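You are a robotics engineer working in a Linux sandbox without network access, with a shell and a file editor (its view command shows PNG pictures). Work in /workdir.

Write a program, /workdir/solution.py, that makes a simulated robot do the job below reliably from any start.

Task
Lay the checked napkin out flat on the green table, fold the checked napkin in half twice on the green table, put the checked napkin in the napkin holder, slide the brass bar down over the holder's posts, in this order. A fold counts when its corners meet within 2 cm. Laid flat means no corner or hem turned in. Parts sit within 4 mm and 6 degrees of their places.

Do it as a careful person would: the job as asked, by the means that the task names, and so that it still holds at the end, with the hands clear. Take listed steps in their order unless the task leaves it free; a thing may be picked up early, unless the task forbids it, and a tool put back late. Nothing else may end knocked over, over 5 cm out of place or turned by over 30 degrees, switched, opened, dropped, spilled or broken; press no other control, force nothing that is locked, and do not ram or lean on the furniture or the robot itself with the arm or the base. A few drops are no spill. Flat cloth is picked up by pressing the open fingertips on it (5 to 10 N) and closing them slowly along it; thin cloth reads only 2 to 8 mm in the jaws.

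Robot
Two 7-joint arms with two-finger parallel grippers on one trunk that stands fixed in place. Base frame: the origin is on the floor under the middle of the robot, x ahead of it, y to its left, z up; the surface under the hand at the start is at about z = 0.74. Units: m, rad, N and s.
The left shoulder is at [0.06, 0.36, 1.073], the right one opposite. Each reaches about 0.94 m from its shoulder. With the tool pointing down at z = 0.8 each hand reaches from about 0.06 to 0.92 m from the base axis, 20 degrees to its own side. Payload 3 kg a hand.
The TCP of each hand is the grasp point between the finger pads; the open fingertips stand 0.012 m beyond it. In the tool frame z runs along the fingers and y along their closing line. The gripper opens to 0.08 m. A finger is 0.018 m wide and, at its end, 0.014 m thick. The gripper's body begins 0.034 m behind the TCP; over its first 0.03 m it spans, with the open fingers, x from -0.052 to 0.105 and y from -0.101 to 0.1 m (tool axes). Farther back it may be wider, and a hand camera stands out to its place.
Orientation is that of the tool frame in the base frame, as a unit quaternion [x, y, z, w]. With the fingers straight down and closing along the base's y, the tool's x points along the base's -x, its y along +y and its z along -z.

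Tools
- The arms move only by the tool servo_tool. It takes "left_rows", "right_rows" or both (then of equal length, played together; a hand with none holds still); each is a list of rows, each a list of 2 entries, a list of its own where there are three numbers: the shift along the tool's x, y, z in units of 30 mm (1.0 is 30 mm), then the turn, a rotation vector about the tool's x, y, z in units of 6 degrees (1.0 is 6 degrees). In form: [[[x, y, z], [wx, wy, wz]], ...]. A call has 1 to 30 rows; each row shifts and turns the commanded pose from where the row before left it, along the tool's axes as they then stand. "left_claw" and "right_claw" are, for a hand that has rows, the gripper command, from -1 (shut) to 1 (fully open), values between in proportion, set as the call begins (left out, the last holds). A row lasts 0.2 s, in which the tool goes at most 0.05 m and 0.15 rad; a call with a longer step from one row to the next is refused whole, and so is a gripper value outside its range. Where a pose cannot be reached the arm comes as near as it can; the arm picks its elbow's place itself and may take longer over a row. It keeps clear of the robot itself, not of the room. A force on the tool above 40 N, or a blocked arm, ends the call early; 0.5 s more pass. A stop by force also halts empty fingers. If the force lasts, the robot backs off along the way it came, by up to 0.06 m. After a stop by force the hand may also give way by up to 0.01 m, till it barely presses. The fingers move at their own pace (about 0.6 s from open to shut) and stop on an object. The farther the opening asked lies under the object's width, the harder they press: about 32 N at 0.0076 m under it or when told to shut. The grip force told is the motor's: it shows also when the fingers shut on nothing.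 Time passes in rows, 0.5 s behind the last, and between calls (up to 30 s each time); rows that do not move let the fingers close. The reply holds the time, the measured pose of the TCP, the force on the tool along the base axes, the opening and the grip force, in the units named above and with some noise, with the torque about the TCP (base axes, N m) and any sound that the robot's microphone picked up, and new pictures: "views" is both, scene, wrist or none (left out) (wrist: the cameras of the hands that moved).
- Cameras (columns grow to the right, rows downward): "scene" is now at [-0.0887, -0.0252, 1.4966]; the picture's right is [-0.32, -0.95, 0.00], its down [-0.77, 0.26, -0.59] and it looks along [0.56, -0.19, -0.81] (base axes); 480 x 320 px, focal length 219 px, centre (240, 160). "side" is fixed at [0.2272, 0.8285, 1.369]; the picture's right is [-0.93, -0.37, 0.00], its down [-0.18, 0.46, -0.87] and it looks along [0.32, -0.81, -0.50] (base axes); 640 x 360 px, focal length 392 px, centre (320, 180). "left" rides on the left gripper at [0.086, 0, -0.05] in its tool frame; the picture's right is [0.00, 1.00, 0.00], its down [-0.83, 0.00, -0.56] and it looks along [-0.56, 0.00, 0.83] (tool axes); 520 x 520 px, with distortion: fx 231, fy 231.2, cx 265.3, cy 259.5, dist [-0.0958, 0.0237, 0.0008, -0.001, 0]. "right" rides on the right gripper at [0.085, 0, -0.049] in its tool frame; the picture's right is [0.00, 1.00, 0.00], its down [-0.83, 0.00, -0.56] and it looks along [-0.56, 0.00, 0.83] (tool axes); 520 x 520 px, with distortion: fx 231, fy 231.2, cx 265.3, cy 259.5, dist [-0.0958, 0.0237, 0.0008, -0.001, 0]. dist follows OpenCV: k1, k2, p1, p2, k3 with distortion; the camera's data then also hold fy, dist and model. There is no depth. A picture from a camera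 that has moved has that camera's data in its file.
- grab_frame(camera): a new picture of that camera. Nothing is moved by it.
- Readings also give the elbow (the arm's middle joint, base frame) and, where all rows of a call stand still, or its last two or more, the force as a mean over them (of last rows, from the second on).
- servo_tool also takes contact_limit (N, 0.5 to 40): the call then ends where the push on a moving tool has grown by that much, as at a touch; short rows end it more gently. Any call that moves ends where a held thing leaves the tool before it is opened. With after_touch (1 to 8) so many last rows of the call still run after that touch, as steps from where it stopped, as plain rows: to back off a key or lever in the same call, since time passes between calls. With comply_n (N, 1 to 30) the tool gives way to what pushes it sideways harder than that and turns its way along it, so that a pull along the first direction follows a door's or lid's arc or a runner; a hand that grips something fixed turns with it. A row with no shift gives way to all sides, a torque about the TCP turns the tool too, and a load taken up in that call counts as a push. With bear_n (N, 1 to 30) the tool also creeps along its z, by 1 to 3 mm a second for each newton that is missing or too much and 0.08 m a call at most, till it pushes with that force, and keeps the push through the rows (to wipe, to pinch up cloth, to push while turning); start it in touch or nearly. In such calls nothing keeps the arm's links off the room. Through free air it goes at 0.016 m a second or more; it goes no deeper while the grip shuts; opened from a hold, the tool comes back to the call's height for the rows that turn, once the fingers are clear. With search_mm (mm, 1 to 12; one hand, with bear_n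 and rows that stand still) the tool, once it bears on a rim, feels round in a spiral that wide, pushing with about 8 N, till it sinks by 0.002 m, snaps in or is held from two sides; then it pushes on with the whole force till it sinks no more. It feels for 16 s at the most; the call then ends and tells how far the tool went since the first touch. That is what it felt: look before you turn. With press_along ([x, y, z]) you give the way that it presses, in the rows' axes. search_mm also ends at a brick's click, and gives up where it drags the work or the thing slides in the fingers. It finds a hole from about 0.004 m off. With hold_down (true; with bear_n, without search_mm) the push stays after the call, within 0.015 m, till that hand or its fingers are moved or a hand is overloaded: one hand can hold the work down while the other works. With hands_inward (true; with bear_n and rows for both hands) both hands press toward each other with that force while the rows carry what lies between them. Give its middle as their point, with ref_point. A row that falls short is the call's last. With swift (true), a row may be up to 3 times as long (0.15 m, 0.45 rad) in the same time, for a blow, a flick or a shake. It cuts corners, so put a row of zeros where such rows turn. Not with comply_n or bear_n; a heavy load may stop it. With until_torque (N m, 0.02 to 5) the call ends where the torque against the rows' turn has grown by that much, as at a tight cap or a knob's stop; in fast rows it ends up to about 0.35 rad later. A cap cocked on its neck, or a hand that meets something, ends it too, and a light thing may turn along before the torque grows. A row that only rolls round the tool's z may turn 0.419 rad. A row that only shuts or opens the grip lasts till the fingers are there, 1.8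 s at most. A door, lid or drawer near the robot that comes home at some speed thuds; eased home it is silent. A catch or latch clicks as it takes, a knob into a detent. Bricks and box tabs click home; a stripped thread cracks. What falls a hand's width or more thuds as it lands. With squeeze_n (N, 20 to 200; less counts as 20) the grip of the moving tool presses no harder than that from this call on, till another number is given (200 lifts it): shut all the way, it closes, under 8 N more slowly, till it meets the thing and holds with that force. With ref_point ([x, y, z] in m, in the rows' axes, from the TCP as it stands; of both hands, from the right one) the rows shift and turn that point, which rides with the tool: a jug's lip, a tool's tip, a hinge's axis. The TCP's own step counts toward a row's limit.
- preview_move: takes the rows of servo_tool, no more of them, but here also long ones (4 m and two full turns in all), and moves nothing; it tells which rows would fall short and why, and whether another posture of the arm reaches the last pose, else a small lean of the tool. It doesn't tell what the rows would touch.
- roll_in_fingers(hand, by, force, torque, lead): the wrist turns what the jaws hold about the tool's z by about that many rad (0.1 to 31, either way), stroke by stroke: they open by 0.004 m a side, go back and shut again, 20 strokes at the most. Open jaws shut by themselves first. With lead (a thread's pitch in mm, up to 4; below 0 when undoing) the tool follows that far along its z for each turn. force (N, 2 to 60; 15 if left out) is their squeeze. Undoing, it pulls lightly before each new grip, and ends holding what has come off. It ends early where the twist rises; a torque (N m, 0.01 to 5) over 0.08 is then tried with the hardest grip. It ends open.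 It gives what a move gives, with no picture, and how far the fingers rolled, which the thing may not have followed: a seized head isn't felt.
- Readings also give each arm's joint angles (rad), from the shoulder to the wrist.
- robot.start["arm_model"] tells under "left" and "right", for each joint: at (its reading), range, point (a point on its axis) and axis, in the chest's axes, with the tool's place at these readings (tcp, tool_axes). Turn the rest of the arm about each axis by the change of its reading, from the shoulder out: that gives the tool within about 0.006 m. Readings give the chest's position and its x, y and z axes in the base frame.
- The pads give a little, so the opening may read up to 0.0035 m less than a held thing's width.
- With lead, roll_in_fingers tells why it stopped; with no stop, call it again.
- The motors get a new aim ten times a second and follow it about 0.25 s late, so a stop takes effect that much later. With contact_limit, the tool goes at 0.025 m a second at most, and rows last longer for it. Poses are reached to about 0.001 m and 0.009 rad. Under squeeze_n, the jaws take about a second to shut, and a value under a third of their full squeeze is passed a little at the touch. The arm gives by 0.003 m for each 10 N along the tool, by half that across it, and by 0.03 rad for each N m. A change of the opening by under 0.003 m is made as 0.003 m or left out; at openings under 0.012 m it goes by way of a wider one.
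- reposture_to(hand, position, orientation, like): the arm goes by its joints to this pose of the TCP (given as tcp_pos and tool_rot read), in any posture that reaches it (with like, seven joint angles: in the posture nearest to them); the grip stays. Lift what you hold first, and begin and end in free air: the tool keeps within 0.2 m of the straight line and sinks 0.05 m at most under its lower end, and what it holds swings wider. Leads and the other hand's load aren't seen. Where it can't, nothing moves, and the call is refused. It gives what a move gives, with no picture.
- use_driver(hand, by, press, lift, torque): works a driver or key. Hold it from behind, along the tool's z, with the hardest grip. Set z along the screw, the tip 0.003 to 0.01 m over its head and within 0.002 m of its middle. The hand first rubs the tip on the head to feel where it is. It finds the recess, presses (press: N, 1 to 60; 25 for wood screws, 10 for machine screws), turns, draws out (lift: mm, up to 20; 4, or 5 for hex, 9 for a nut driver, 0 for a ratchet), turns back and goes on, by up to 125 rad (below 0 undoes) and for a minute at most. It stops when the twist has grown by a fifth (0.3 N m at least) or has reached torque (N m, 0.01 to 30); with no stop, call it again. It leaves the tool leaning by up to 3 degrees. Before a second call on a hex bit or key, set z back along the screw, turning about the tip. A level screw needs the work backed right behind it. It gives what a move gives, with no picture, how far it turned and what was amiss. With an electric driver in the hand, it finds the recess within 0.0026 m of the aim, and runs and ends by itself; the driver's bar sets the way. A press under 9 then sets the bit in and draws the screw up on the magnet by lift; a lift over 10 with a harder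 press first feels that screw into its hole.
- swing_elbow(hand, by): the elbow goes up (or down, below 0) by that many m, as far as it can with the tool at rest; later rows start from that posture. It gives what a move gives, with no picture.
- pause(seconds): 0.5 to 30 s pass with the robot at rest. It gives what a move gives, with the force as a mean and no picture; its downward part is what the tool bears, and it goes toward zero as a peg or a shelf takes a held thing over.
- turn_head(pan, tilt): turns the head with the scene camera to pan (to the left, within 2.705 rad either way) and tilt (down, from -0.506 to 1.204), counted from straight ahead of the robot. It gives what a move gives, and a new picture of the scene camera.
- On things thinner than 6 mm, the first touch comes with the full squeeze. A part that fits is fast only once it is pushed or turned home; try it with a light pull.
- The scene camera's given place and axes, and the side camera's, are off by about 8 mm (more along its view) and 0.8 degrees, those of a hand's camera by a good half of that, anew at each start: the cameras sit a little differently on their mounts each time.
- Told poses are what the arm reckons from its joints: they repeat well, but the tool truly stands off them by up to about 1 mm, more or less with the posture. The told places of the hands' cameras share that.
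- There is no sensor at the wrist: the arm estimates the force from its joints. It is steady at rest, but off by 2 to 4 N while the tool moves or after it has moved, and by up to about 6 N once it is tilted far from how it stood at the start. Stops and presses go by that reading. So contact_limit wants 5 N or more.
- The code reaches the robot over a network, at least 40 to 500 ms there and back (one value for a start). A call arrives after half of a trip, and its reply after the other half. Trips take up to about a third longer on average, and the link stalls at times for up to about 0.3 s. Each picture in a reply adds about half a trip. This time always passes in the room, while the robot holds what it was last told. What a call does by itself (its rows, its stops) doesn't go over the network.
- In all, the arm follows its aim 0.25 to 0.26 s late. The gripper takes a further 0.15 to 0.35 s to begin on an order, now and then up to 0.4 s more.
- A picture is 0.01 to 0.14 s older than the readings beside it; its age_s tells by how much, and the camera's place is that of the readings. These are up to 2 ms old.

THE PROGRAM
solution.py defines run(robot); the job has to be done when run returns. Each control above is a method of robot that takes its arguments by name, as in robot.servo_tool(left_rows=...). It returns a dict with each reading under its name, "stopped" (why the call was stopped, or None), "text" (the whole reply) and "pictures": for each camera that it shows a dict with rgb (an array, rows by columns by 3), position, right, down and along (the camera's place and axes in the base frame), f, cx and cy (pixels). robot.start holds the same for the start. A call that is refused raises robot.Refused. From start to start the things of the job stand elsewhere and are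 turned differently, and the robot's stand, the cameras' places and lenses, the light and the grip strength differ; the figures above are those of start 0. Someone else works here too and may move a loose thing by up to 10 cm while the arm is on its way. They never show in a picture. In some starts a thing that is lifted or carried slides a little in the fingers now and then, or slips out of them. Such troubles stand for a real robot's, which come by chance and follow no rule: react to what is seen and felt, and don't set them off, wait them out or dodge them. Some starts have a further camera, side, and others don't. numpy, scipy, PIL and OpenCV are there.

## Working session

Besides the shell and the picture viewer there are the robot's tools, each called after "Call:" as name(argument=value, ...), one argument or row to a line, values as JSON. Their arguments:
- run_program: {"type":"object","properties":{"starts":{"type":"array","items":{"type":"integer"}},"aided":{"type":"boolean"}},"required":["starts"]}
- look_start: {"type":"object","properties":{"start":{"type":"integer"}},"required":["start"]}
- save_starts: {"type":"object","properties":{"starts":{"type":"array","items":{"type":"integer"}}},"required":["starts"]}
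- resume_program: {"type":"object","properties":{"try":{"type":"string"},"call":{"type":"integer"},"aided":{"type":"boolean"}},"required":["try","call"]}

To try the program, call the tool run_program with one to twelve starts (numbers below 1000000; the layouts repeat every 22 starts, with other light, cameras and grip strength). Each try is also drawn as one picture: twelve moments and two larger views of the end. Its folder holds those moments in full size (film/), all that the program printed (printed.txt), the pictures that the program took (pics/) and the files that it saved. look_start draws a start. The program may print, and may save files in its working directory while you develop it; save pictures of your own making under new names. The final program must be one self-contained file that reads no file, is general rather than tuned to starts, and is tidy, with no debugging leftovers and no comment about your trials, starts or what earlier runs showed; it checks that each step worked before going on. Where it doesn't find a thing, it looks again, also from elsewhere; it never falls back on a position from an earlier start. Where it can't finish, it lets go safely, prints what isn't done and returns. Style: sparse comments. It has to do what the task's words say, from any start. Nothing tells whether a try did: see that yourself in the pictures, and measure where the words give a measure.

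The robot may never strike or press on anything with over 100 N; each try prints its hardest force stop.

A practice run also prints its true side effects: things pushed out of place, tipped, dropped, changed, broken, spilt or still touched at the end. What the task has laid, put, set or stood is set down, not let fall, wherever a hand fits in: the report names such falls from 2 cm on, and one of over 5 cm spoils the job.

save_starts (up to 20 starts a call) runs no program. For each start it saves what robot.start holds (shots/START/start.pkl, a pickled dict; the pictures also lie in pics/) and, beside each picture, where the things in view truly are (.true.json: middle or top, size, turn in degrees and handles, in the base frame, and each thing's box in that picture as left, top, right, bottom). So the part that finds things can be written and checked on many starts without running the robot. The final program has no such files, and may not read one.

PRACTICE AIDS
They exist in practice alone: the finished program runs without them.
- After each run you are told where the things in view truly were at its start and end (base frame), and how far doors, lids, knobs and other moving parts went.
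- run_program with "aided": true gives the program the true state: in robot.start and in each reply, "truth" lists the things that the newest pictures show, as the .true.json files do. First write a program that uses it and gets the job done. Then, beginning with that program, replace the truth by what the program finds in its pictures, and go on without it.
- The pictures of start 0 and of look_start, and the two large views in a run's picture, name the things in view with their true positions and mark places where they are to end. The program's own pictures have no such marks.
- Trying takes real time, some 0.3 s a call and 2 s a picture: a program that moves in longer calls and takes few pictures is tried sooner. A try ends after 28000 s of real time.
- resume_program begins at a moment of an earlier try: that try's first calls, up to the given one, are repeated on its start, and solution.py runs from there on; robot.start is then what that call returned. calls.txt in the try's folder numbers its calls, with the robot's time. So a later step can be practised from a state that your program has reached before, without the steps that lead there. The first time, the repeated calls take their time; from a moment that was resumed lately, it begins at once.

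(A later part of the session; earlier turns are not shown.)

```bash
cd /workdir; cat src/base.py src/station.py src/shape.py
```

```text
import contextlib
import itertools

import cv2
import numpy as np
from scipy import ndimage, optimize
from scipy.spatial.transform import Rotation as Rot

TABLE = 0.74
HANDS = ("left", "right")
SHOULDER = {"left": np.array([0.06, 0.36]), "right": np.array([0.06, -0.36])}
SHOULDER_HEIGHT = 1.073
WRIST_MIDDLE = {"left": -45.0, "right": 45.0}
DOWN = Rot.from_quat([0, 1, 0, 0])
UP = np.array([0, 0, 1.0])
X, Y = np.eye(2)


def unit(v):
    return np.asarray(v, float) / max(np.linalg.norm(v), 1e-9)


def norm(v):
    return float(np.linalg.norm(v))


def heading(v):
    return float(np.degrees(np.arctan2(v[1], v[0])))


def towards(degrees):
    return np.array([np.cos(np.radians(degrees)), np.sin(np.radians(degrees))])


def wrap(degrees, period=360):
    return (degrees + period / 2) % period - period / 2


def left_of(v):
    return np.array([-v[1], v[0]])


def cross(a, b):
    return a[..., 0] * b[..., 1] - a[..., 1] * b[..., 0]


def xyz(xy, z):
    return np.array([xy[0], xy[1], z], float)


def tipped(lean=(0, 0)):
    """The turn that leans hanging fingers' tips along this level vector, by its length in degrees."""
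    return Rot.from_rotvec([lean[1], -lean[0], 0], degrees=True)


def tool(yaw=0.0, lean=(0, 0)):
    """Fingers down, turned by yaw and then leant."""
    return tipped(lean) * Rot.from_euler("z", yaw, degrees=True) * DOWN


def yaw_lean(rot):
    z = rot.apply(UP)
    lean = unit(z[:2]) * np.degrees(np.arccos(np.clip(-z[2], -1, 1)))
    upright = tipped(-lean) * rot
    return heading(-upright.apply([1, 0, 0])), lean


def wrist_yaw(hand, xy, yaw):
    """The value of yaw, modulo 360, that lies within the last joint's travel at this place."""
    middle = heading(xy[:2] - SHOULDER[hand]) + WRIST_MIDDLE[hand]
    return middle + wrap(yaw - middle)


class Bot:
    def __init__(self, robot):
        self.robot = robot
        self.s = dict(robot.start)
        self.mount = {hand: np.zeros(6) for hand in HANDS}

    def call(self, name, **args):
        reply = getattr(self.robot, name)(**args)
        self.s.update(reply)
        return reply

    def pos(self, hand):
        return np.array(self.s[hand + "_tcp_pos"], float)

    def rot(self, hand):
        return Rot.from_quat(self.s[hand + "_tool_rot"])

    def tips(self, hand):
        return self.pos(hand) + self.rot(hand).apply(0.012 * UP)

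    def roll(self, hand):
        return self.rot(hand).apply([0, 1, 0])[2]

    def gap(self, hand):
        return self.s[hand + "_finger_gap"]

    def force(self, hand):
        return np.array(self.s[hand + "_contact_force"], float)

    def rows(self, hand, poses, scale=1):
        p, r = self.pos(hand), self.rot(hand)
        rows = []
        for q, s in poses:
            shift, turn = r.inv().apply(q - p), (r.inv() * s).as_rotvec()
            shift *= min(1, 0.0495 * scale / max(norm(shift), 1e-9))
            turn *= min(1, 0.148 * scale / max(norm(turn), 1e-9))
            rows.append([(shift / 0.03).tolist(), (turn / np.radians(6)).tolist()])
            p, r = p + r.apply(shift), r * Rot.from_rotvec(turn)
        return rows

    def paths(self, goals, step, turn):
        """Poses, equally many for each hand, through its list of (position, rotation), where None keeps what was."""
        legs = {}
        for hand, way in goals.items():
            p, r = self.pos(hand), self.rot(hand)
            legs[hand] = []
            for q, s in way if isinstance(way, list) else [way]:
                q, s = p if q is None else np.array(q, float), r if s is None else s
                (yaw0, lean0), (yaw1, lean1) = yaw_lean(r), yaw_lean(s)
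                spin = wrist_yaw(hand, q, yaw1) - wrist_yaw(hand, p, yaw0)
                legs[hand].append((np.r_[p, yaw0, lean0], np.r_[q - p, spin, lean1 - lean0]))
                p, r = q, s
        paths = {hand: [] for hand in goals}
        for leg in zip(*legs.values()):
            n = int(np.ceil(max(max(norm(d[:3]) / step, norm(d[3:]) / turn, 1) for _, d in leg)))
            for hand, (a, d) in zip(goals, leg):
                paths[hand] += [(v[:3], tool(v[3], v[4:])) for v in a + np.outer(np.arange(1, n + 1) / n, d)]
        return paths

    def move(self, goals, step=0.045, turn=8.0, **args):
        """Tells whether all hands arrived."""
        paths = self.paths(goals, step, turn)
        for i in range(0, max(map(len, paths.values())), 30):
            reply = self.call("servo_tool", **{h + "_rows": self.rows(h, p[i:i + 30]) for h, p in paths.items()}, **args)
            if reply["stopped"] or any(norm(self.pos(h) - p[i:i + 30][-1][0]) > 0.015 for h, p in paths.items()):
                return False
        return True

    def can(self, goals):
        """Tells, without moving, whether all hands would arrive."""
        rows = {hand + "_rows": self.rows(hand, path[:30], 20) for hand, path in self.paths(goals, 0.15, 30).items()}
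        try:
            reply = self.robot.preview_move(**rows)
        except self.robot.Refused:
            return False
        if "fall short" in reply["text"]: log('   PREVIEW', reply["text"][:130])  #dev
        return "fall short" not in reply["text"]

    def reposture(self, hand, p, rot):
        """Goes to this pose by the joints, with the elbow up."""
        out, sense = heading(p[:2] - SHOULDER[hand]), 1 if hand == "right" else -1
        like = np.radians([sense * out, 0, 0, 115, 0, 65, sense * (out - wrist_yaw(hand, p, yaw_lean(rot)[0]))])
        try:
            self.call("reposture_to", hand=hand, position=list(p), orientation=rot.as_quat().tolist(), like=like.tolist())
        except self.robot.Refused:
            return False
        return True

    def shift(self, hands, *shifts, **args):
        """Moves the hands alike through these shifts from where they are."""
        return self.move({hand: [(self.pos(hand) + shift, None) for shift in shifts] for hand in hands}, **args)

    def jaws(self, hands, opening):
        return self.call("servo_tool", **{hand + "_rows": [[[0, 0, 0], [0, 0, 0]]] for hand in hands}, **claws(hands, opening))

    def view(self, hand):
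        pic = self.call("grab_frame", camera=hand)["pictures"][hand]
        return View(pic, self.pos(hand), self.rot(hand), self.gap(hand)).adjust(self.mount[hand])


def claws(hands, opening):
    return {hand + "_claw": float(np.clip(opening / 0.04 - 1, -1, 1)) for hand in hands}


# The napkin is laid along a track beside the holder, where both hands reach: U runs along it and W from left to right.
ACROSS = -65.0
U, W = towards(ACROSS + 90), towards(ACROSS)
PARKED = {"left": np.array([0.42, 0.35, TABLE + 0.27]), "right": np.array([0.45, -0.4, TABLE + 0.3])}
CAMERA = np.array([0.086, 0, -0.05])


class Failed(Exception):
    pass


class Station:
    """The robot at the table: finds the things there and gets the hands about."""

    def __init__(self, robot):
        self.bot = Bot(robot)
        self.holder = self.bar = None
        self.napkin = np.array([0.55, -0.6])

    def arcs(self, goals):
        """Ways up, across and down to the goals."""
        ways = {}
        for hand, (p, rot) in goals.items():
            here, top = self.bot.pos(hand), TABLE + 0.13
            out = here[:2] - SHOULDER[hand]
            ways[hand] = [(xyz(SHOULDER[hand] + unit(out) * max(norm(out), 0.37), max(here[2], top)), None),
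                          (xyz(p, max(p[2], top)), rot), (p, rot)]
        return ways

    def go(self, goals):
        """Takes empty hands to poses in free air, and untwists the arms where that is needed."""
        bot = self.bot
        if goals:
            bot.move(self.arcs(goals), **claws(goals, 0.08))
        for hand, (p, rot) in goals.items():
            if norm(bot.pos(hand) - p) > 0.015:
                bot.move(self.arcs({hand: (p, rot)}))
            if norm(bot.pos(hand) - p) > 0.015 or abs(bot.s[hand + "_joint angles"][2]) > 0.7:
                log('REPOSTURE', hand, bot.pos(hand), p)  #dev
                bot.reposture(hand, p, rot)

    def alone(self, hand):
        """The goal that takes the other hand out of this one's way, unless it is there already."""
        other = HANDS[hand == "left"]
        return {other: (PARKED[other], tool(ACROSS * (other == "left")))} if norm(self.bot.pos(other) - PARKED[other]) > 0.015 else {}

    def look(self, xy, height, yaw=0, hand="right"):
        """A picture by the hand's camera from above this place."""
        rot = tool(yaw, -16 * towards(yaw))
        self.go({**self.alone(hand), hand: (xyz(xy, TABLE + height) - rot.apply(CAMERA), rot)})
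        return self.bot.view(hand)

    def overhead(self, xy, hand="right"):
        """The place nearest to xy over which the hand's camera can stand."""
        out = xy - SHOULDER[hand]
        return SHOULDER[hand] + unit(out) * np.clip(norm(out), 0.32, 0.64)

    def locate(self, name, finder, places, height):
        """Looks from one place after the other until the thing shows, and then measures it from straight above."""
        for xy in places:
            for _ in range(3):
                pose = finder(self.look(self.overhead(xy), height))
                if not pose:
                    break
                if norm(self.overhead(pose[0][:2]) - self.overhead(xy)) < 0.02:
                    log('FOUND', name, pose, miss(self.bot, name, pose))  #dev
                    return pose
                xy = pose[0][:2]
        raise Failed(f"the {name} was not found")

    def find_holder(self):
        places = [self.holder[0][:2]] if self.holder else []
        places += [np.array(xy) for xy in ((0.45, -0.05), (0.6, -0.1), (0.45, 0.15), (0.45, -0.3), (0.6, -0.4), (0.5, -0.65))]
        self.holder = self.locate("napkin holder", find_holder_in, places, 0.32)

    def find_bar(self):
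        places = [self.bar[0][:2]] if self.bar else []
        places += [self.in_holder(x, y) for x, y in ((-0.16, 0), (0, 0), (-0.1, -0.2), (-0.1, 0.15), (0.15, 0), (0.1, -0.25))]
        self.bar = self.locate("brass bar", find_bar_in, places, 0.27)

    def find_layout(self):
        self.go(self.alone("right"))
        self.find_holder()
        poses = ((0.05, 0.06, 0.34, 0), (-0.05, 0.05, 0.27, 170), (0.04, -0.07, 0.35, 90), (-0.06, -0.05, 0.28, 0))
        mount = find_mount([self.look(self.in_holder(x, y), height, yaw) for x, y, height, yaw in poses], *self.holder)
        log('MOUNT', mount)  #dev
        if mount is not None:
            self.bot.mount["right"] = mount
        self.find_holder()
        self.find_bar()
        beside = self.in_holder(0, -0.3)
        edge = table_edge(self.look(self.overhead(beside - [0.1, 0]), 0.38), beside, -X)
        self.front = min(edge[0], self.bar[0][0])
        self.lay_track()

    def look_again(self):
        """Follows the holder and the bar, should they have been moved; the napkin may hide them."""
        for find in (self.find_holder, self.find_bar):
            with contextlib.suppress(Failed):
                find()
        self.lay_track()

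    def lay_track(self):
        passing = self.holder[0][:2] + 0.211 * W
        self.near = passing + U * (max(0.293, self.front + 0.028) - passing[0]) / U[0]
        self.near[1] = min(self.near[1], -0.345)
        log('LAYOUT', self.front, self.near)  #dev

    def in_holder(self, x, y):
        """A place by the holder's own axes: its posts stand on y."""
        pos, angle = self.holder
        return pos[:2] + x * towards(angle - 90) + y * towards(angle)

    def holder_xy(self, p):
        return level(90 - self.holder[1]).apply(xyz(p, RIM) - self.holder[0])[:2]

    def track(self, along, across):
        return self.near + along * U + across * W

    def surface(self, xy):
        return FLOOR if abs(self.holder_xy(xy)).max() < INSIDE else TABLE

    def outline(self, xy, height, hand="right"):
        """The napkin as it shows from above this place."""
        board = [self.in_holder(x, y) for x, y in ((-0.195, -0.155), (0.123, -0.155), (0.123, 0.155), (-0.195, 0.155))]
        over = self.overhead(xy, hand)
        return Outline(self.look(over, height, hand=hand), over, self.surface(xy) + 0.002, board)

    def survey(self):
        """The napkin's outline."""
        others = [self.track(0.2, 0.15), self.track(0.1, 0.45), self.holder[0][:2], self.track(0.5, 0.3), self.track(0.5, -0.1)]
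        for xy in [self.napkin] + others:
            for height in (0.38, 0.42, 0.5):
                hand = "left" if norm(xy - SHOULDER["right"]) > max(norm(xy - SHOULDER["left"]), 0.66) else "right"
                shape = self.outline(xy, height, hand)
                if not shape.found:
                    break
                xy = self.napkin = shape.centre
                if shape.whole or height == 0.5:
                    corners(self.bot)  #dev
                    return shape
        raise Failed("the napkin was not found")

    def is_clear(self, poses):
        """Tells whether a gripper in these poses keeps off the holder, its board and the bar."""
        spans = [((x, -0.12, RIM - 0.007), (x, 0.12, RIM - 0.007)) for x in (-0.113, -INSIDE, INSIDE, 0.113)]
        for side in (-1, 1):
            spans += [((-0.113, side * y, RIM), (0.113, side * y, RIM)) for y in (INSIDE, 0.125)]
            spans += [((0, side * POST, RIM), (0, side * POST, POST_TOP)), ((-0.19, side * 0.15, BOARD), (0.118, side * 0.15, BOARD))]
        points = [np.linspace(*(xyz(self.in_holder(x, y), z) for x, y, z in span), 20) for span in spans]
        points = np.vstack(points + [self.bar[0] + np.outer(np.linspace(-0.135, 0.135, 20), xyz(towards(self.bar[1]), 0))])
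        for p, rot in poses:
            x, y, z = rot.inv().apply(points - p).T
            body = (z < -0.029) & (((abs(x + 0.008) < 0.05) & (abs(y) < 0.106)) | ((x > 0) & (x < 0.111) & (abs(y) < 0.022)))
            if (body | ((z < 0.016) & (abs(x) < 0.016) & (abs(y) < 0.058))).any():
                return False
        return True

    def fits(self, ways):
        """Tells whether the arms can go these ways without meeting anything."""
        return all(map(self.is_clear, self.bot.paths(ways, 0.012, 8).values())) and self.bot.can(ways)


def table_edge(view, xy, way):
    """Where the table ends, followed this way from a place on it."""
    ray = xy + np.outer(np.arange(0, 0.4, 0.001), way)
    band = ray[:, None] + np.outer(np.linspace(-0.15, 0.15, 100), left_of(way))
    rgb, seen = view.sample(np.dstack([band, np.full(band.shape[:2], TABLE)]))
    red, blue, _ = view.tints(cv2.blur(rgb, (3, 3)))
    green = (seen & (abs(red) < 0.1) & (abs(blue) < 0.12)).mean(1) > 0.25
    return ray[::-1][ndimage.binary_opening(green, iterations=15)[::-1].argmax()]


SIDE = 0.33
CHECK = SIDE / 28
BITE = 0.06


class Outline:
    """The napkin's silhouette as a closed line (anticlockwise, 2 mm steps), with the run of its checks."""

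    def __init__(self, view, centre, z, board):
        self.view = view
        self.grid = grid = Grid(centre, (0.7, 0.9), 0.0015)
        self.mask, seen = cloth_mask(view, grid, z, board)
        self.area = self.mask.sum() * grid.res ** 2
        self.share = self.area / SIDE ** 2
        self.found = self.share > 0.02
        if not self.found:
            return
        seen[[0, -1]] = seen[:, [0, -1]] = False
        self.whole = not (grow(self.mask, 2) & ~seen).any()
        self.centre = grid.xy[self.mask].mean(0)
        self.rgb = view.sample(grid.at(z))[0]
        line = max(cv2.findContours(self.mask.astype(np.uint8), cv2.RETR_EXTERNAL, cv2.CHAIN_APPROX_NONE)[0], key=len)
        line = ndimage.gaussian_filter1d(grid.world(line[:, 0]), 1.0, axis=0, mode="wrap")
        if cross(line, np.roll(line, -1, 0)).sum() < 0:
            line = line[::-1]
        line = np.vstack([line, line[:1]])
        run = np.r_[0, np.cumsum(np.linalg.norm(np.diff(line, axis=0), axis=1))]
        self.line = np.stack([np.interp(np.arange(0, run[-1], 0.002), run, c) for c in line.T], 1)
        self.depth = (ndimage.distance_transform_edt(self.mask) - ndimage.distance_transform_edt(~self.mask)) * grid.res
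        self.stripes = np.sqrt(np.maximum(view.tints(self.rgb)[0] - 0.15, 0))
        xx, xy, yy = (ndimage.gaussian_filter(self.stripes, 2, order=order) for order in ((2, 0), (1, 1), (0, 2)))
        weave = (xx - yy + 2j * xy) ** 2 * (self.depth > 0.007)
        self.weave = ndimage.gaussian_filter(weave, 7) / (ndimage.gaussian_filter(np.abs(weave), 7) + 1e-12)

    def read(self, image, xy):
        col, row = np.moveaxis(self.grid.pixel(xy), -1, 0)
        return ndimage.map_coordinates(image, [np.atleast_1d(row), np.atleast_1d(col)], order=1)

    def askew(self, xy, direction):
        """The angle between a direction and the checks at these places, in degrees."""
        return abs(wrap(np.degrees(np.angle(self.read(self.weave, xy).mean())) / 4 - heading(direction), 90))

    def is_smooth(self):
        """Tells whether the checks run along the outline's sides nearly everywhere."""
        along = (self.weave * np.exp(-4j * np.radians(heading(self.sides()[1])))).real
        log('   smooth %.2f' % np.percentile(along[self.depth > 0.012], 5))  #dev
        return np.percentile(along[self.depth > 0.012], 5) > 0.17

    def tips(self):
        """The convex vertices; 'score' tells how much each looks like one of the napkin's own corners."""
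        line, n = self.line, len(self.line)
        back, ahead = np.roll(line, 11, 0) - line, np.roll(line, -11, 0) - line
        angle = np.degrees(np.arctan2(cross(ahead, back), (ahead * back).sum(1))) % 360
        tips = []
        for i in np.flatnonzero((angle <= ndimage.minimum_filter1d(angle, 19, mode="wrap")) & (angle < 158)):
            arms = [line[(i + s * np.arange(3, 19)) % n] for s in (1, -1)]
            (p, a, bend_a), (q, b, bend_b) = fit_line(arms[0]), fit_line(arms[1])
            opening = np.degrees(np.arctan2(cross(a, b), a @ b)) % 360
            at = p + a * cross(q - p, b) / cross(a, b) if 40 < opening < 140 else line[i]
            blunt = norm(at - line[i])
            at = at if blunt < 0.008 else line[i]
            inward = towards(heading(a) + opening / 2)
            skew = np.hypot(self.askew(at + 0.025 * a + 0.012 * inward, a), self.askew(at + 0.025 * b + 0.012 * inward, b))
            cost = ((opening - 90) / 20) ** 2 + (skew / 20) ** 2 + (blunt / 0.009) ** 2 + ((bend_a + bend_b) / 0.005) ** 2
            tips.append(dict(at=at, index=i, ahead=a, back=b, inward=inward, opening=opening, blunt=blunt, score=np.exp(-cost)))
        return tips

    def sharp(self, places, within=0.012):
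        """Tells for each place whether the outline has a right-angled tip there."""
        tips = [tip["at"] for tip in self.tips() if tip["blunt"] < 0.008 and tip["opening"] < 112]
        return [any(norm(tip - xy) < within for tip in tips) for xy in places]

    def hems(self, tips):
        """Pairs of tips with the cloth to the left of their chord, and the log odds that one whole hem joins them."""
        line, n, cells = self.line, len(self.line), self.grid.xy[self.mask]
        tangent = (np.roll(line, -6, 0) - np.roll(line, 6, 0)) @ [1, 1j]
        tangent /= np.abs(tangent) + 1e-9
        along_checks = (self.read(self.weave, line + 0.014 * np.c_[-tangent.imag, tangent.real]) / tangent ** 4).real
        bulk = [np.sum(np.linalg.norm(cells - tip["at"], axis=1) < 0.06) * self.grid.res ** 2 / (np.pi * 0.03 ** 2) for tip in tips]
        for a, bulk_a in zip(tips, bulk):
            for b, bulk_b in zip(tips, bulk):
                arc = (a["index"] + np.arange((b["index"] - a["index"]) % n)) % n
                along = unit(b["at"] - a["at"])
                if 0.19 < norm(b["at"] - a["at"]) < 0.42 and np.mean(cross(cells - a["at"], along) > 0) < 0.35:
                    bulge = max(cross(line[arc] - a["at"], along).max(), 0)
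                    yield a, b, (1.1 + 1.7 * (a["score"] + b["score"]) - 1.45 * (bulk_a + bulk_b) - 19 * bulge
                                 - 14 * abs(0.002 * len(arc) - SIDE) + 1.8 * along_checks[arc[8:-8]].mean())

    def bite(self, target, closing):
        """The place near the target where both open fingertips stand well on the cloth."""
        shifts = np.mgrid[-0.04:0.041:0.002, -0.04:0.041:0.002].reshape(2, -1).T
        cost = np.linalg.norm(shifts, axis=1)
        for side in (-1, 1):
            cost += 1.5 * np.maximum(0.008 - self.read(self.depth, target + shifts + side * (BITE / 2 + 0.005) * towards(closing)), 0)
        return target + shifts[cost.argmin()]

    def inside(self, start, way, depth):
        """The first place that lies this deep within the outline, on a ray that begins a little before start."""
        ray = start + np.outer(np.arange(-0.04, 0.12, 0.001), way)
        return ray[np.argmax(self.read(self.depth, ray) >= depth)]

    def halfway(self, a, b):
        """The place between two hems that has equally many checks to either side, and the number of all these checks."""
        along, run = unit(b - a), np.arange(0, norm(b - a), 0.001)
        band = a + run[:, None, None] * along + np.linspace(-CHECK, CHECK, 12)[:, None] * left_of(along)
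        profile = self.read(self.stripes, band).mean(1)
        wave = (profile - ndimage.gaussian_filter1d(profile, 15)) * np.exp(-1j * np.pi * run / CHECK)
        count = np.unwrap(np.angle(ndimage.gaussian_filter1d(wave, 14, mode="constant"))) / np.pi + run / CHECK + 0.5
        return a + along * np.interp(round((count[0] + count[-1]) / 2), count, run), count[-1] - count[0]

    def corners(self, first):
        """The outline's four outermost places, anticlockwise from the one that lies most in the direction first."""
        box = np.roll(self.box(), -np.argmax(self.box() @ first), 0)
        return np.array([self.line[np.argmax(self.line @ (box[i] - box[i - 2]))] for i in range(4)])

    def sides(self):
        box = self.box()
        return sorted((box[1] - box[0], box[2] - box[1]), key=norm)

    def box(self):
        """The corners of the smallest rectangle round the outline, anticlockwise."""
        corners = cv2.boxPoints(cv2.minAreaRect((self.line * 1000).astype(np.float32))).astype(float) / 1000
        return corners if cross(corners[1] - corners[0], corners[2] - corners[1]) > 0 else corners[::-1]


def fit_line(points):
    middle = points.mean(0)
    along = np.linalg.svd(points - middle, full_matrices=False)[2][0]
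    along = along if along @ (points[-1] - points[0]) > 0 else -along
    return middle, along, np.std(cross(points - middle, along))
```

```bash
cd /workdir; cat src/x2.py src/x3.py src/xlib.py src/guard.py q.sh mk.py; ls runs | grep 129; ls runs/129_start3 | head -80 | tr '\n' ' '
```

```text
import os
def variant():
    q=open('/workdir/queue.txt').read().strip().split('\n')
    for i,l in enumerate(q):
        try: os.close(os.open('/workdir/locks/%d'%i,os.O_CREAT|os.O_EXCL))
        except FileExistsError: continue
        log('=== VARIANT',l); return l
    return q[-1]
NS=[0]
def snap(b,tag,h='left'):
    v=b.view(h); cv2.imwrite('s%02d_%s.png'%(NS[0],tag),v.rgb.astype(np.uint8)[100:460,80:440,::-1]); NS[0]+=1
def run(robot):
    j=Job(robot); j.holder=(np.array([.441,-.019,RIM]),90); j.bar=(np.array([.277,-.019,.764]),90); j.front=.2; j.near=np.array([.293,-.351])
    j.bot.mount['right']=np.array([.004,.001,-.003,-.002,.004,-.009]); j.napkin=np.array([.5,-.364])
    exec(variant(),globals(),dict(j=j,b=j.bot))
def teller(b,o,u,z=TABLE):
    def at(tag,pic=None):
        snap(b,tag,pic or 'left'); n=thing(b,'checked napkin'); f=lambda p:(np.c_[[u,left_of(u),[0,0]],UP]@(p-xyz(o,z))*1000).round().astype(int).tolist()
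        if not n: return
        k=np.array(n['own_corners']); log('   AT',tag,*[f(k[i]) for i in (1,0,3,2)],'tips',f(b.tips('left')),'g',b.gap('left'),'top',n['top_z'],'max %.0f'%max(1000*norm((p-q)[:2]) for p in k for q in k))
    return at
def stow(j,facing=30):
    at=teller(j.bot,j.in_holder(0,0),X,FLOOR); DEV['at']=at; j.stow(facing); at('end')
def sh(j,d,turn=0,step=.009,force=10,across=0,bear=False,opening=.08,hand='right'):
    b=j.bot; s=j.survey(); gaps(b,'S',False); m=s.box().mean(0)
    j.facing=getattr(j,'facing',30); j.facing+=wrap(heading(s.sides()[1])-j.facing,90)
    yaw=either_way(hand,m,j.facing+90+across+turn/2)-turn/2
    log('   AT shove',d,turn,step,force,across,bear,'facing %.0f'%j.facing)
    if j.touch({hand:(m,tool(yaw))},opening,force):
        b.move({hand:(b.pos(hand)+xyz(d,0),tool(yaw+1.06*turn))},step=step,turn=8 if step>.02 else 4,**({'bear_n':force} if bear else {})); st(b,'AT stroked'); b.shift([hand],.05*UP,step=.025)
    j.napkin=m+d; j.facing+=turn
def end(j): s=j.survey(); gaps(j.bot,'S',False); draw(s,[],'end'); snap(j.bot,'end','right')

def br(j,sense=-1,way=((-0.11, 0.165, 0), (-0.095, 0.142, 0), (-0.065, 0.122, 5),(-0.02, 0.082, 15), (0.03, 0.038, 25), (0.06, 0.012, 30)),up=((0, 0.02, 70), (0.01, 0.06, 45), (0.04, 0.125, 15), (0.08, 0.23, 0)),step=.015,hang=0,op=.016,out=((.012,.002),(.03,.016),(.04,.06))):
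    b=j.bot; at=teller(b,j.in_holder(0,0),X,FLOOR); p=b.pos('left')
    if up: b.move({"left":[(p + xyz(-s * Y, z), tool(0, -lean * Y)) for s, z, lean in up]}, step=0.015, turn=5)
    ahead=sense*X; poses=[]
    for x,z,lean in ((way[0][0],.23,hang),*way):
        rot=tool(-90,-lean*ahead); poses.append((tip_at(j.in_holder(sense*x,0),FLOOR+z,rot),rot))
    b.move({'left':poses[:1]},step=.025); at('hang')
    j.lay({'left':poses[1:3]},step); at('land')
    j.lay({'left':poses[3:]},step); at('laid')
    b.jaws(["left"], op); b.shift(["left"], *[xyz(s*ahead,z) for s,z in out], step=0.008); at('free'); j.look(j.in_holder(-.02,.06),.2,0,'left'); snap(b,'top')
COMB=((-.17,.138,0),(-.08,.135,0),(-.05,.11,8),(-.01,.075,18),(.035,.035,27),(.06,.014,30))
LOW=((-.3,.165,0),(-.27,.135,0),(-.22,.09,10),(-.17,.06,20),(-.0,.055,25),(.035,.035,27),(.06,.014,30))
LEAN=((-.17,.134,25),(-.07,.125,25),(-.04,.10,25),(-.0,.07,25),(.04,.035,27),(.06,.014,30))
def pl(j,span=(-.004,.047),force=10,every=.012,inset=.022,anchor=1,pics=True,tilt=0):
    b=j.bot; j.napkin=np.array([.626,-.297]); shape=j.survey()
    left, right = j.corners(shape)[:2]; across = unit(right - left); along = left_of(across)
    edge = [shape.inside(p, along, 0) for p in (left + inset * across, right - 0.016 * across)]
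    grips = j.double_grip([p + np.mean(span) * along for p in edge], slide=np.ptp(span) / 2 * along)
    at=teller(b,edge[0],along)
    if pics: DEV['each']=lambda b,g: at('g%.0f'%(1000*g))
    ok=j.pinch(grips, np.arange(np.ptp(span), 0.012, -every), force, along*anchor, 0.0008); st(b,'AT'); at('up')
    b.shift(HANDS,.04*UP+.03*xyz(along,0),step=.015); at('high'); j.e=edge,along,shape

def sp(j,*bodies,**dev):
    b=j.bot; DEV.update(dev); j.napkin=j.track(.2,.15)
    DEV['at']=lambda tag: tag!='hang' and snap(b,tag)
    for body in bodies:
        shape=j.survey(); tips=shape.tips(); j.is_flat(shape,tips)
        [log(p['odds'],p['body'],bool(p['grips'])) for p in j.pairs(shape,tips,False)]; draw(shape,tips,'s')
        pair=next(p for p in j.pairs(shape,tips,False) if p['body']==body and j.reachable(p['grips']))
        draw(shape,tips,'b%d'%body,[g[0] for g in pair['grips'].values()]); j.spread(pair,True,body)
        j.draw_out(j.survey(),-j.trailing); shape=j.survey()
        if not j.is_flat(shape,shape.tips()) and j.is_unfolded(shape): j.draw_out(shape,j.trailing)
    shape=j.survey(); tips=shape.tips(); j.is_flat(shape,tips); draw(shape,tips,'end')
NEAR=(.293,-.381); MOUNT=(-.003,0,-.007,0,-.003,.004)

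def run(robot):
    j=Job(robot); j.holder=(np.array([.492,-.02,RIM]),90); j.bar=(np.array([.316,.005,.764]),104); j.front=.249; j.near=np.array(NEAR)
    j.bot.mount['right']=np.array(MOUNT); j.napkin=np.array([.68,-.28]); j.survey_=j.survey
    exec(variant(),globals(),dict(j=j,b=j.bot))
def tell(b,o,u,tag,h='left'):
    snap(b,tag,h); n=thing(b,'checked napkin'); f=lambda p:(np.c_[[u,left_of(u),[0,0]],UP]@(p-xyz(o,TABLE))*1000).round().astype(int).tolist()
    if n: log('   AT',tag,*[f(k) for k in np.array(n['own_corners'])],'tips',f(b.tips('left')),'g',b.gap('left'),b.gap('right'))
def ends(j,span,inset=.022):
    shape=j.survey(); j.is_folded(shape,SIDE)
    left, right = j.corners(shape)[:2]; across = unit(right - left); along = left_of(across)
    edge = [shape.inside(p, along, 0) for p in (left + inset * across, right - 0.016 * across)]
    return shape, j.double_grip([p + np.mean(span) * along for p in edge], slide=np.ptp(span) / 2 * along), edge, along
def pl(j,span=END,force=20,bal=3,inset=.022,back=True):
    b=j.bot; DEV['bal']=bal; log('   AT pl',span,force,bal); shape,grips,edge,along=ends(j,span,inset); tell(b,edge[0],along,'s','right')
    if j.pinch(grips, np.arange(np.ptp(span), 0.012, -.012), force, along):
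        b.shift(HANDS,.015*UP+.01*xyz(along,0)); tell(b,edge[0],along,'up'); keep(b,b.view('left'),'up'); log('EDGE',edge,along)
        if back:
            b.move(j.over({h:(xy+np.ptp(span)/2*along,r) for h,(xy,r) in grips.items()},.02,.007),step=.012)
            b.shift(HANDS,*np.outer((.3,.7,1,1),xyz(-along,0))*.03,**claws(HANDS,.064)); b.shift(HANDS,.05*UP,step=.02)
def f2(j,span,force,bal,backoff=.03,bias=.014):
    global END
    END=span; DEV.update(bal=bal,force2=force,backoff=backoff,bias=bias); b=j.bot; j.napkin=np.array([.57,-.42]); j.holder=(np.array([.505,-.012,RIM]),96)
    fo=j.fold_over
    def each(b,g):
        pass
    def fold(shape,grips,edge,along):
        tell(b,edge[0],along,'s','right')
        def at(tag):
            tell(b,edge[0],along,tag)
            if tag=='up': keep(b,b.view('left'),'up'); log('EDGE',edge,along)
        DEV['at']=at
        r=fo(shape,grips,edge,along); DEV['at']=lambda t:0
        j.is_folded(j.survey(),SIDE/2); tell(b,edge[0],along,'end','right'); return True
    j.fold_over=fold; j.fold_strip()

import time,pickle
np.set_printoptions(precision=3,suppress=True,linewidth=250,legacy='1.25')
T0=time.time()
DEV=dict(moves=80,real=2400,bar=False,each=lambda b,g:0,at=lambda tag:0)
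LOG=open('log.txt','w')
def log(*a):
    print(*a,file=LOG,flush=True)
def thing(b,name):
    return next((t for t in b.s.get('truth',None) or [] if t['name']==name and 'centre' in t),None)
def st(b,tag):
    log(tag,'t%.0f'%b.s['t'],*[f"| {h[0]} {b.pos(h)} Fz{b.force(h)[2]} g{b.gap(h)} {b.s[h+'_grip_force']}" for h in HANDS if norm(b.pos(h)-PARKED[h])>.02])
HP=[None]
def corners(b):
    h=thing(b,'napkin holder')
    if h:
        p=np.r_[h['centre'][:2],h['yaw']/1000]
        if HP[0] is not None and norm(p-HP[0])>.002: log('HOLDERMOVED',(p-HP[0])*1000)
        HP[0]=p
    n=thing(b,'checked napkin')
    if n: log('     K call',NCALL[0],'real %.0f'%(time.time()-T0),n['own_corners'],n['lies_open'],'top',n['top_z'])
    else: log('     K call',NCALL[0],'real %.0f'%(time.time()-T0),'[[]] 0 top')
def gaps(b,tag,look=True):
    if 'truth' not in b.s: return
    if look: b.view('right')
    n=thing(b,'checked napkin')
    if n:
        k=np.array(n['own_corners']); u=np.c_[[U,W,[0,0]],UP]; near=[(i,m) for i in range(4) for m in range(i) if norm(k[i]-k[m])<.12]
        log('   GAPS',tag,'max %.0f'%max([0]+[1000*norm((k[i]-k[m])[:2]) for i,m in near]),*['%d%d%s'%(i,m,(u@(k[i]-k[m])*1000).round().astype(int).tolist()) for i,m in near],'top',n['top_z'],'at',n['centre'][:2])
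def miss(b,name,pose):
    t=thing(b,name)
    return t and np.r_[(pose[0]-t['centre'])[:2]*1000,(pose[0][2]-t['centre'][2])*1000,wrap(pose[1]-t['yaw'],180)].round(1)
def bar_off(b):
    if 'truth' not in b.s: return
    b.view('right'); t,h=thing(b,'brass bar'),thing(b,'napkin holder')
    return t and h and (np.subtract(t['centre'],h['centre'])*1000,wrap(t['yaw']-h['yaw'],90))
_call=Bot.call
NCALL=[0]
def _logged(self,name,**a):
    r=_call(self,name,**a); NCALL[0]+=1
    extra=[l for l in r['text'].split('\n') if not l.startswith(('t:','left_','right_','chest','head','left joints allow','right joints allow','stops so far','hardest press'))]
    if extra and name!='grab_frame': log('   !!',NCALL[0],name,r['t'],' / '.join(extra)[:220])
    return r
Bot.call=_logged
NPIC=[0]
def draw(o,tips=(),tag='',extra=()):
    if not o.found: return
    im=o.rgb.clip(0,255).astype(np.uint8).copy()
    for t in tips:
        c=tuple(o.grid.pixel(t['at']).round().astype(int).tolist())
        cv2.circle(im,c,4,(0,0,255) if t['score']>.3 else (255,255,0),1); cv2.putText(im,'%.0f'%(100*t['score']),(c[0]+5,c[1]),0,.6,(0,0,0),2)
    for p in extra: cv2.drawMarker(im,tuple(o.grid.pixel(p).round().astype(int).tolist()),(0,255,255),0,13,2)
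    r,c=o.grid.pixel(o.centre)[::-1]
    im=cv2.getRectSubPix(im,(380,380),(float(c),float(r)))
    cv2.imwrite('d%02d_%s.png'%(NPIC[0],tag),im[:,:,::-1]); NPIC[0]+=1
NKEEP=[0]
def keep(b,view,tag):
    pickle.dump(dict({k:(v.astype(np.uint8) if k=='rgb' else v) for k,v in view.__dict__.items()},truth=b.s.get('truth')),open('k%02d_%s.pkl'%(NKEEP[0],tag),'wb')); NKEEP[0]+=1
_run=run
def run(robot):
    import traceback
    try: _run(robot)
    except Exception: log('CRASH',traceback.format_exc()); print('CRASH')
# q.sh 'variant' ...
rm -rf /workdir/locks; mkdir /workdir/locks; printf '%s\n' "$@" > /workdir/queue.txt
# mk.py [final | key=value ...]
import sys,re,py_compile
final=sys.argv[1:]==['final']
parts=['base','vis','shape','hands','parts']+([] if final else ['xlib'])+['station','cloth','job']
out=[]
for p in parts:
    for l in open(f'/workdir/src/{p}.py'):
        if final and '#dev=' in l: l=re.match(' *',l).group()+l.split('#dev=')[1]
        elif final and '#dev' in l: continue
        out.append(l)
s=''.join(out)
if not final:
    for a in sys.argv[1:]:
        if '=' in a: s+='DEV.update(%s)\n'%a
        else: s+=open(f'/workdir/src/{a}.py').read()
open('/workdir/solution.py','w').write(s); py_compile.compile('/workdir/solution.py',doraise=True)
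129_start10
129_start11
129_start14
129_start16
129_start2
129_start3
129_start4
129_start5
129_start6
129_start7
129_start8
129_start9
calls.txt d00_trail.png d01_fetch0.4.png d02_far0.5.png d03_nearO1.9.png d04_drag.png d05_mid.png d06_FLAT.png d07_folded.png d08_folded.png d09_end.png d10_folded.png d11_trail.png d12_fetch-0.3.png d13_far1.3.png d14_farO0.8.png d15_pull.png d16_pull.png d17_nearO3.1.png d18_nearF-1.2.png d19_nearO0.4.png d20_drag.png d21_trail.png d22_fetch-0.2.png d23_nearO1.2.png d24_drag.png d25_pull.png d26_brush.png d27_drag.png d28_pull.png d29_nearF0.6.png d30_end.png film film.png k00_folded.pkl k01_folded.pkl k02_folded.pkl log.txt pics printed.txt solution.py 
```

```bash
cd /workdir; for s in 3 4 6 7 16 2 10 11 14; do echo "== $s"; grep -E "GAPS|folded\?|smooth [0-9-]" runs/129_start$s/log.txt | head -14 | cut -c1-190; done; for s in 3 4 6 7 16 2 10 11 14; do ls runs/129_start$s/d*_end.png runs/129_start$s/d*_folded.png | tr '\n' ' ' | sed 's/runs\/129_start[0-9]*\///g'; echo; done
```

```text
== 3
folded? 0.1724 0.3455 fill 0.964
   GAPS FOLDED max 4 10[-2, 0, 0] 32[4, -1, 3] top 0.756 at [0.566, -0.411]
   smooth 0.72
folded? 0.1732 0.3446 fill 0.963
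   GAPS FOLDED max 4 10[1, 0, -1] 32[-1, -4, 3] top 0.755 at [0.628, -0.297]
   smooth 0.72
   GAPS loose max 26 10[5, 15, -4] 20[24, -2, -23] 21[19, -17, -19] 30[23, -5, -21] 31[18, -19, -17] 32[-1, -3, 2] top 0.766 at [0.697, -0.248]
folded? 0.1762 0.1843 fill 0.942
   GAPS FOLDED max 31 10[-14, 0, 5] 20[-29, 2, -4] 21[-15, 2, -9] 30[-31, -3, -4] 31[-16, -3, -9] 32[-1, -5, 0] top 0.757 at [0.701, -0.245]
== 4
folded? 0.1717 0.3446 fill 0.970
   GAPS FOLDED max 10 10[-5, 4, -1] 32[8, -6, 0] top 0.756 at [0.563, -0.434]
   smooth 0.71
folded? 0.1719 0.3434 fill 0.967
   GAPS FOLDED max 11 10[5, 4, -2] 32[-7, -9, 0] top 0.756 at [0.598, -0.324]
   smooth 0.69
   GAPS loose max 45 10[-45, 6, 5] 20[-21, 8, -17] 21[23, 2, -22] 30[-23, 0, -17] 31[21, -6, -22] 32[-2, -8, 0] top 0.771 at [0.676, -0.277]
folded? 0.1716 0.1918 fill 0.932
   GAPS FOLDED max 32 10[-32, 3, 16] 20[-27, 8, 0] 21[5, 6, -16] 30[-29, 1, 0] 31[3, -2, -16] 32[-2, -8, 0] top 0.763 at [0.679, -0.282]
== 6
folded? 0.1755 0.3423 fill 0.957
   GAPS FOLDED max 4 21[1, 4, 2] 30[0, 1, 2] top 0.754 at [0.564, -0.406]
   smooth 0.74
folded? 0.1739 0.3444 fill 0.955
   GAPS FOLDED max 3 21[3, -1, 2] 30[0, 0, 1] top 0.753 at [0.656, -0.269]
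   smooth 0.75
   GAPS loose max 42 10[35, -9, -24] 20[41, -8, -21] 21[6, 1, 3] 30[21, -3, -4] 31[-14, 6, 20] 32[-20, 5, 17] top 0.767 at [0.724, -0.218]
folded? 0.1740 0.1776 fill 0.967
   GAPS FOLDED max 23 10[15, -2, -17] 20[23, 1, -16] 21[8, 2, 1] 30[14, -1, -2] 31[-1, 0, 15] 32[-9, -2, 14] top 0.759 at [0.721, -0.219]
   smooth 0.14
== 7
folded? 0.1742 0.3462 fill 0.956
   GAPS FOLDED max 12 10[-5, 10, 0] 32[1, -12, 0] top 0.754 at [0.563, -0.402]
   smooth 0.75
folded? 0.1718 0.3450 fill 0.967
   GAPS FOLDED max 11 10[11, 0, 0] 32[-11, 0, 0] top 0.753 at [0.627, -0.294]
   smooth 0.75
   GAPS loose max 36 10[-21, 8, -11] 20[14, 18, -19] 21[35, 10, -8] 30[5, 16, -19] 31[26, 8, -8] 32[-9, -2, 0] top 0.761 at [0.698, -0.244]
folded? 0.1790 0.1926 fill 0.919
   GAPS FOLDED max 37 10[-25, 3, -8] 20[9, 19, -12] 21[33, 17, -4] 30[-1, 17, -12] 31[23, 14, -4] 32[-10, -2, 0] top 0.761 at [0.696, -0.245]
== 16
folded? 0.1747 0.3439 fill 0.967
   GAPS FOLDED max 11 10[6, -10, -4] 32[0, 2, -2] top 0.757 at [0.56, -0.435]
   smooth 0.73
folded? 0.1734 0.3436 fill 0.973
   GAPS FOLDED max 12 10[-11, -4, -4] 32[3, -1, -1] top 0.756 at [0.597, -0.324]
   smooth 0.74
   GAPS loose max 54 10[-8, -4, -2] 20[-34, 3, 16] 21[-26, 7, 18] 30[-54, 2, 9] 31[-46, 6, 11] 32[-20, 0, -7] top 0.77 at [0.673, -0.279]
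folded? 0.1772 0.1861 fill 0.929
   GAPS FOLDED max 23 10[-8, -6, 0] 20[14, -2, 9] 21[22, 4, 9] 30[-7, 3, 20] 31[1, 9, 20] 32[-21, 6, 11] top 0.764 at [0.676, -0.277]
== 2
folded? 0.1730 0.3484 fill 0.956
   GAPS FOLDED max 22 10[19, -12, -3] 32[4, 8, -4] top 0.757 at [0.56, -0.412]
== 10
folded? 0.1731 0.3441 fill 0.970
   GAPS FOLDED max 17 21[-4, 17, -23] 30[-8, 5, 0] top 0.764 at [0.563, -0.409]
   smooth 0.75
folded? 0.1742 0.3467 fill 0.959
   GAPS FOLDED max 17 21[17, 2, -22] 30[6, 5, 0] top 0.763 at [0.663, -0.269]
   smooth 0.73
   GAPS loose max 25 10[-3, -9, -15] 20[3, -4, -23] 21[6, 5, -8] 30[-13, 14, 0] 31[-10, 23, 15] 32[-16, 18, 23] top 0.774 at [0.733, -0.217]
folded? 0.1782 0.1785 fill 0.942
   GAPS FOLDED max 22 10[-21, -4, -2] 20[-16, 1, -7] 21[5, 6, -5] 30[-6, 10, 7] 31[15, 15, 9] 32[10, 9, 14] top 0.765 at [0.734, -0.215]
   smooth 0.48
folded? 0.1802 0.1807 fill 0.929
   GAPS FOLDED max 23 10[5, -22, -3] 20[-1, -16, -8] 21[-6, 6, -5] 30[-10, -7, 6] 31[-15, 15, 9] 32[-9, 9, 14] top 0.765 at [0.742, -0.016]
folded? 0.1743 0.3434 fill 0.973
   GAPS FOLDED max 19 21[4, 18, -13] 30[-11, 8, 0] top 0.757 at [0.563, -0.409]
== 11
folded? 0.1733 0.3435 fill 0.967
   GAPS FOLDED max 4 21[2, 0, 0] 30[3, 3, 10] top 0.757 at [0.564, -0.435]
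   smooth 0.74
folded? 0.1730 0.3443 fill 0.963
   GAPS FOLDED max 3 21[-1, -3, 0] 30[1, -2, 10] top 0.756 at [0.6, -0.323]
   smooth 0.75
   GAPS loose max 38 10[36, 3, -20] 20[38, 4, -20] 21[2, 1, 0] 30[25, -2, 3] 31[-10, -6, 23] 32[-12, -7, 23] top 0.764 at [0.674, -0.279]
folded? 0.1752 0.1761 fill 0.977
   GAPS FOLDED max 16 10[11, 6, -9] 20[14, 8, -9] 21[3, 1, 0] 30[15, 0, 1] 31[4, -6, 10] 32[1, -7, 10] top 0.756 at [0.672, -0.279]
   smooth 0.31
folded? 0.1741 0.1774 fill 0.975
   GAPS FOLDED max 16 10[-8, 12, -9] 20[-9, 14, -9] 21[-1, 2, 0] 30[0, 15, 1] 31[7, 3, 10] 32[8, 2, 10] top 0.756 at [0.696, -0.071]
   smooth 0.31
folded? 0.1746 0.1766 fill 0.972
== 14
folded? 0.1742 0.3440 fill 0.966
   GAPS FOLDED max 9 10[5, 8, 5] 32[-4, -4, 0] top 0.756 at [0.559, -0.399]
   smooth 0.75
folded? 0.1736 0.3452 fill 0.967
   GAPS FOLDED max 10 10[7, -6, 4] 32[-3, 4, 0] top 0.756 at [0.662, -0.27]
   smooth 0.73
   GAPS loose max 28 10[28, -7, -16] 20[23, -8, -22] 21[-4, -1, -6] 30[20, -5, -22] 31[-8, 2, -6] 32[-4, 3, 0] top 0.763 at [0.729, -0.219]
folded? 0.1723 0.1758 fill 0.970
   GAPS FOLDED max 15 10[15, -1, -6] 20[10, -1, -8] 21[-4, 0, -2] 30[7, 2, -8] 31[-8, 3, -2] 32[-4, 3, 0] top 0.753 at [0.728, -0.218]
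   smooth 0.39
folded? 0.1740 0.1769 fill 0.972
   GAPS FOLDED max 14 10[0, 14, -6] 20[1, 10, -9] 21[1, -4, -3] 30[-2, 7, -9] 31[-2, -8, -3] 32[-3, -4, 0] top 0.753 at [0.746, -0.02]
   smooth 0.33
folded? 0.1721 0.1755 fill 0.975
d07_folded.png d08_folded.png d09_end.png d10_folded.png d30_end.png 
d28_folded.png d29_folded.png d30_end.png d31_folded.png d33_end.png 
d16_folded.png d17_folded.png d18_end.png d19_folded.png d29_end.png 
d12_folded.png d13_folded.png d14_end.png d15_folded.png d28_end.png 
d22_folded.png d23_folded.png d24_end.png d25_folded.png d31_end.png 
d26_folded.png d29_end.png 
d08_folded.png d09_folded.png d10_end.png d11_folded.png d12_folded.png d29_folded.png d30_folded.png d31_end.png d32_folded.png d33_end.png 
d27_folded.png d28_folded.png d29_end.png d30_folded.png d31_folded.png d32_folded.png 
d11_folded.png d12_folded.png d13_end.png d14_folded.png d15_folded.png d16_folded.png 
```

```bash
cd /workdir; cat mo.py; R=runs/129_start; python3 mo.py /tmp/m.png 5 330 ${R}3/d10_folded.png ${R}4/d31_folded.png ${R}6/d19_folded.png ${R}7/d15_folded.png ${R}16/d25_folded.png ${R}10/d11_folded.png ${R}10/d32_folded.png ${R}11/d30_folded.png ${R}14/d14_folded.png ${R}2/d26_folded.png
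```

```text
import sys,cv2,numpy as np
# mo.py out cols size files...
out,cols,size=sys.argv[1],int(sys.argv[2]),int(sys.argv[3])
ims=[]
for f in sys.argv[4:]:
    im=cv2.imread(f)
    if im is None: continue
    s=size/max(im.shape[:2]); im=cv2.resize(im,None,fx=s,fy=s,interpolation=cv2.INTER_AREA if s<1 else cv2.INTER_CUBIC)
    cv2.putText(im,f.split('/')[-1][:-4],(4,16),0,0.5,(0,255,255),1)
    ims.append(im)
H=max(i.shape[0] for i in ims);W=max(i.shape[1] for i in ims)
ims=[cv2.copyMakeBorder(i,0,H-i.shape[0],0,W-i.shape[1],cv2.BORDER_CONSTANT) for i in ims]
while len(ims)%cols: ims.append(ims[0]*0)
cv2.imwrite(out,np.vstack([np.hstack(ims[r:r+cols]) for r in range(0,len(ims),cols)]))
```

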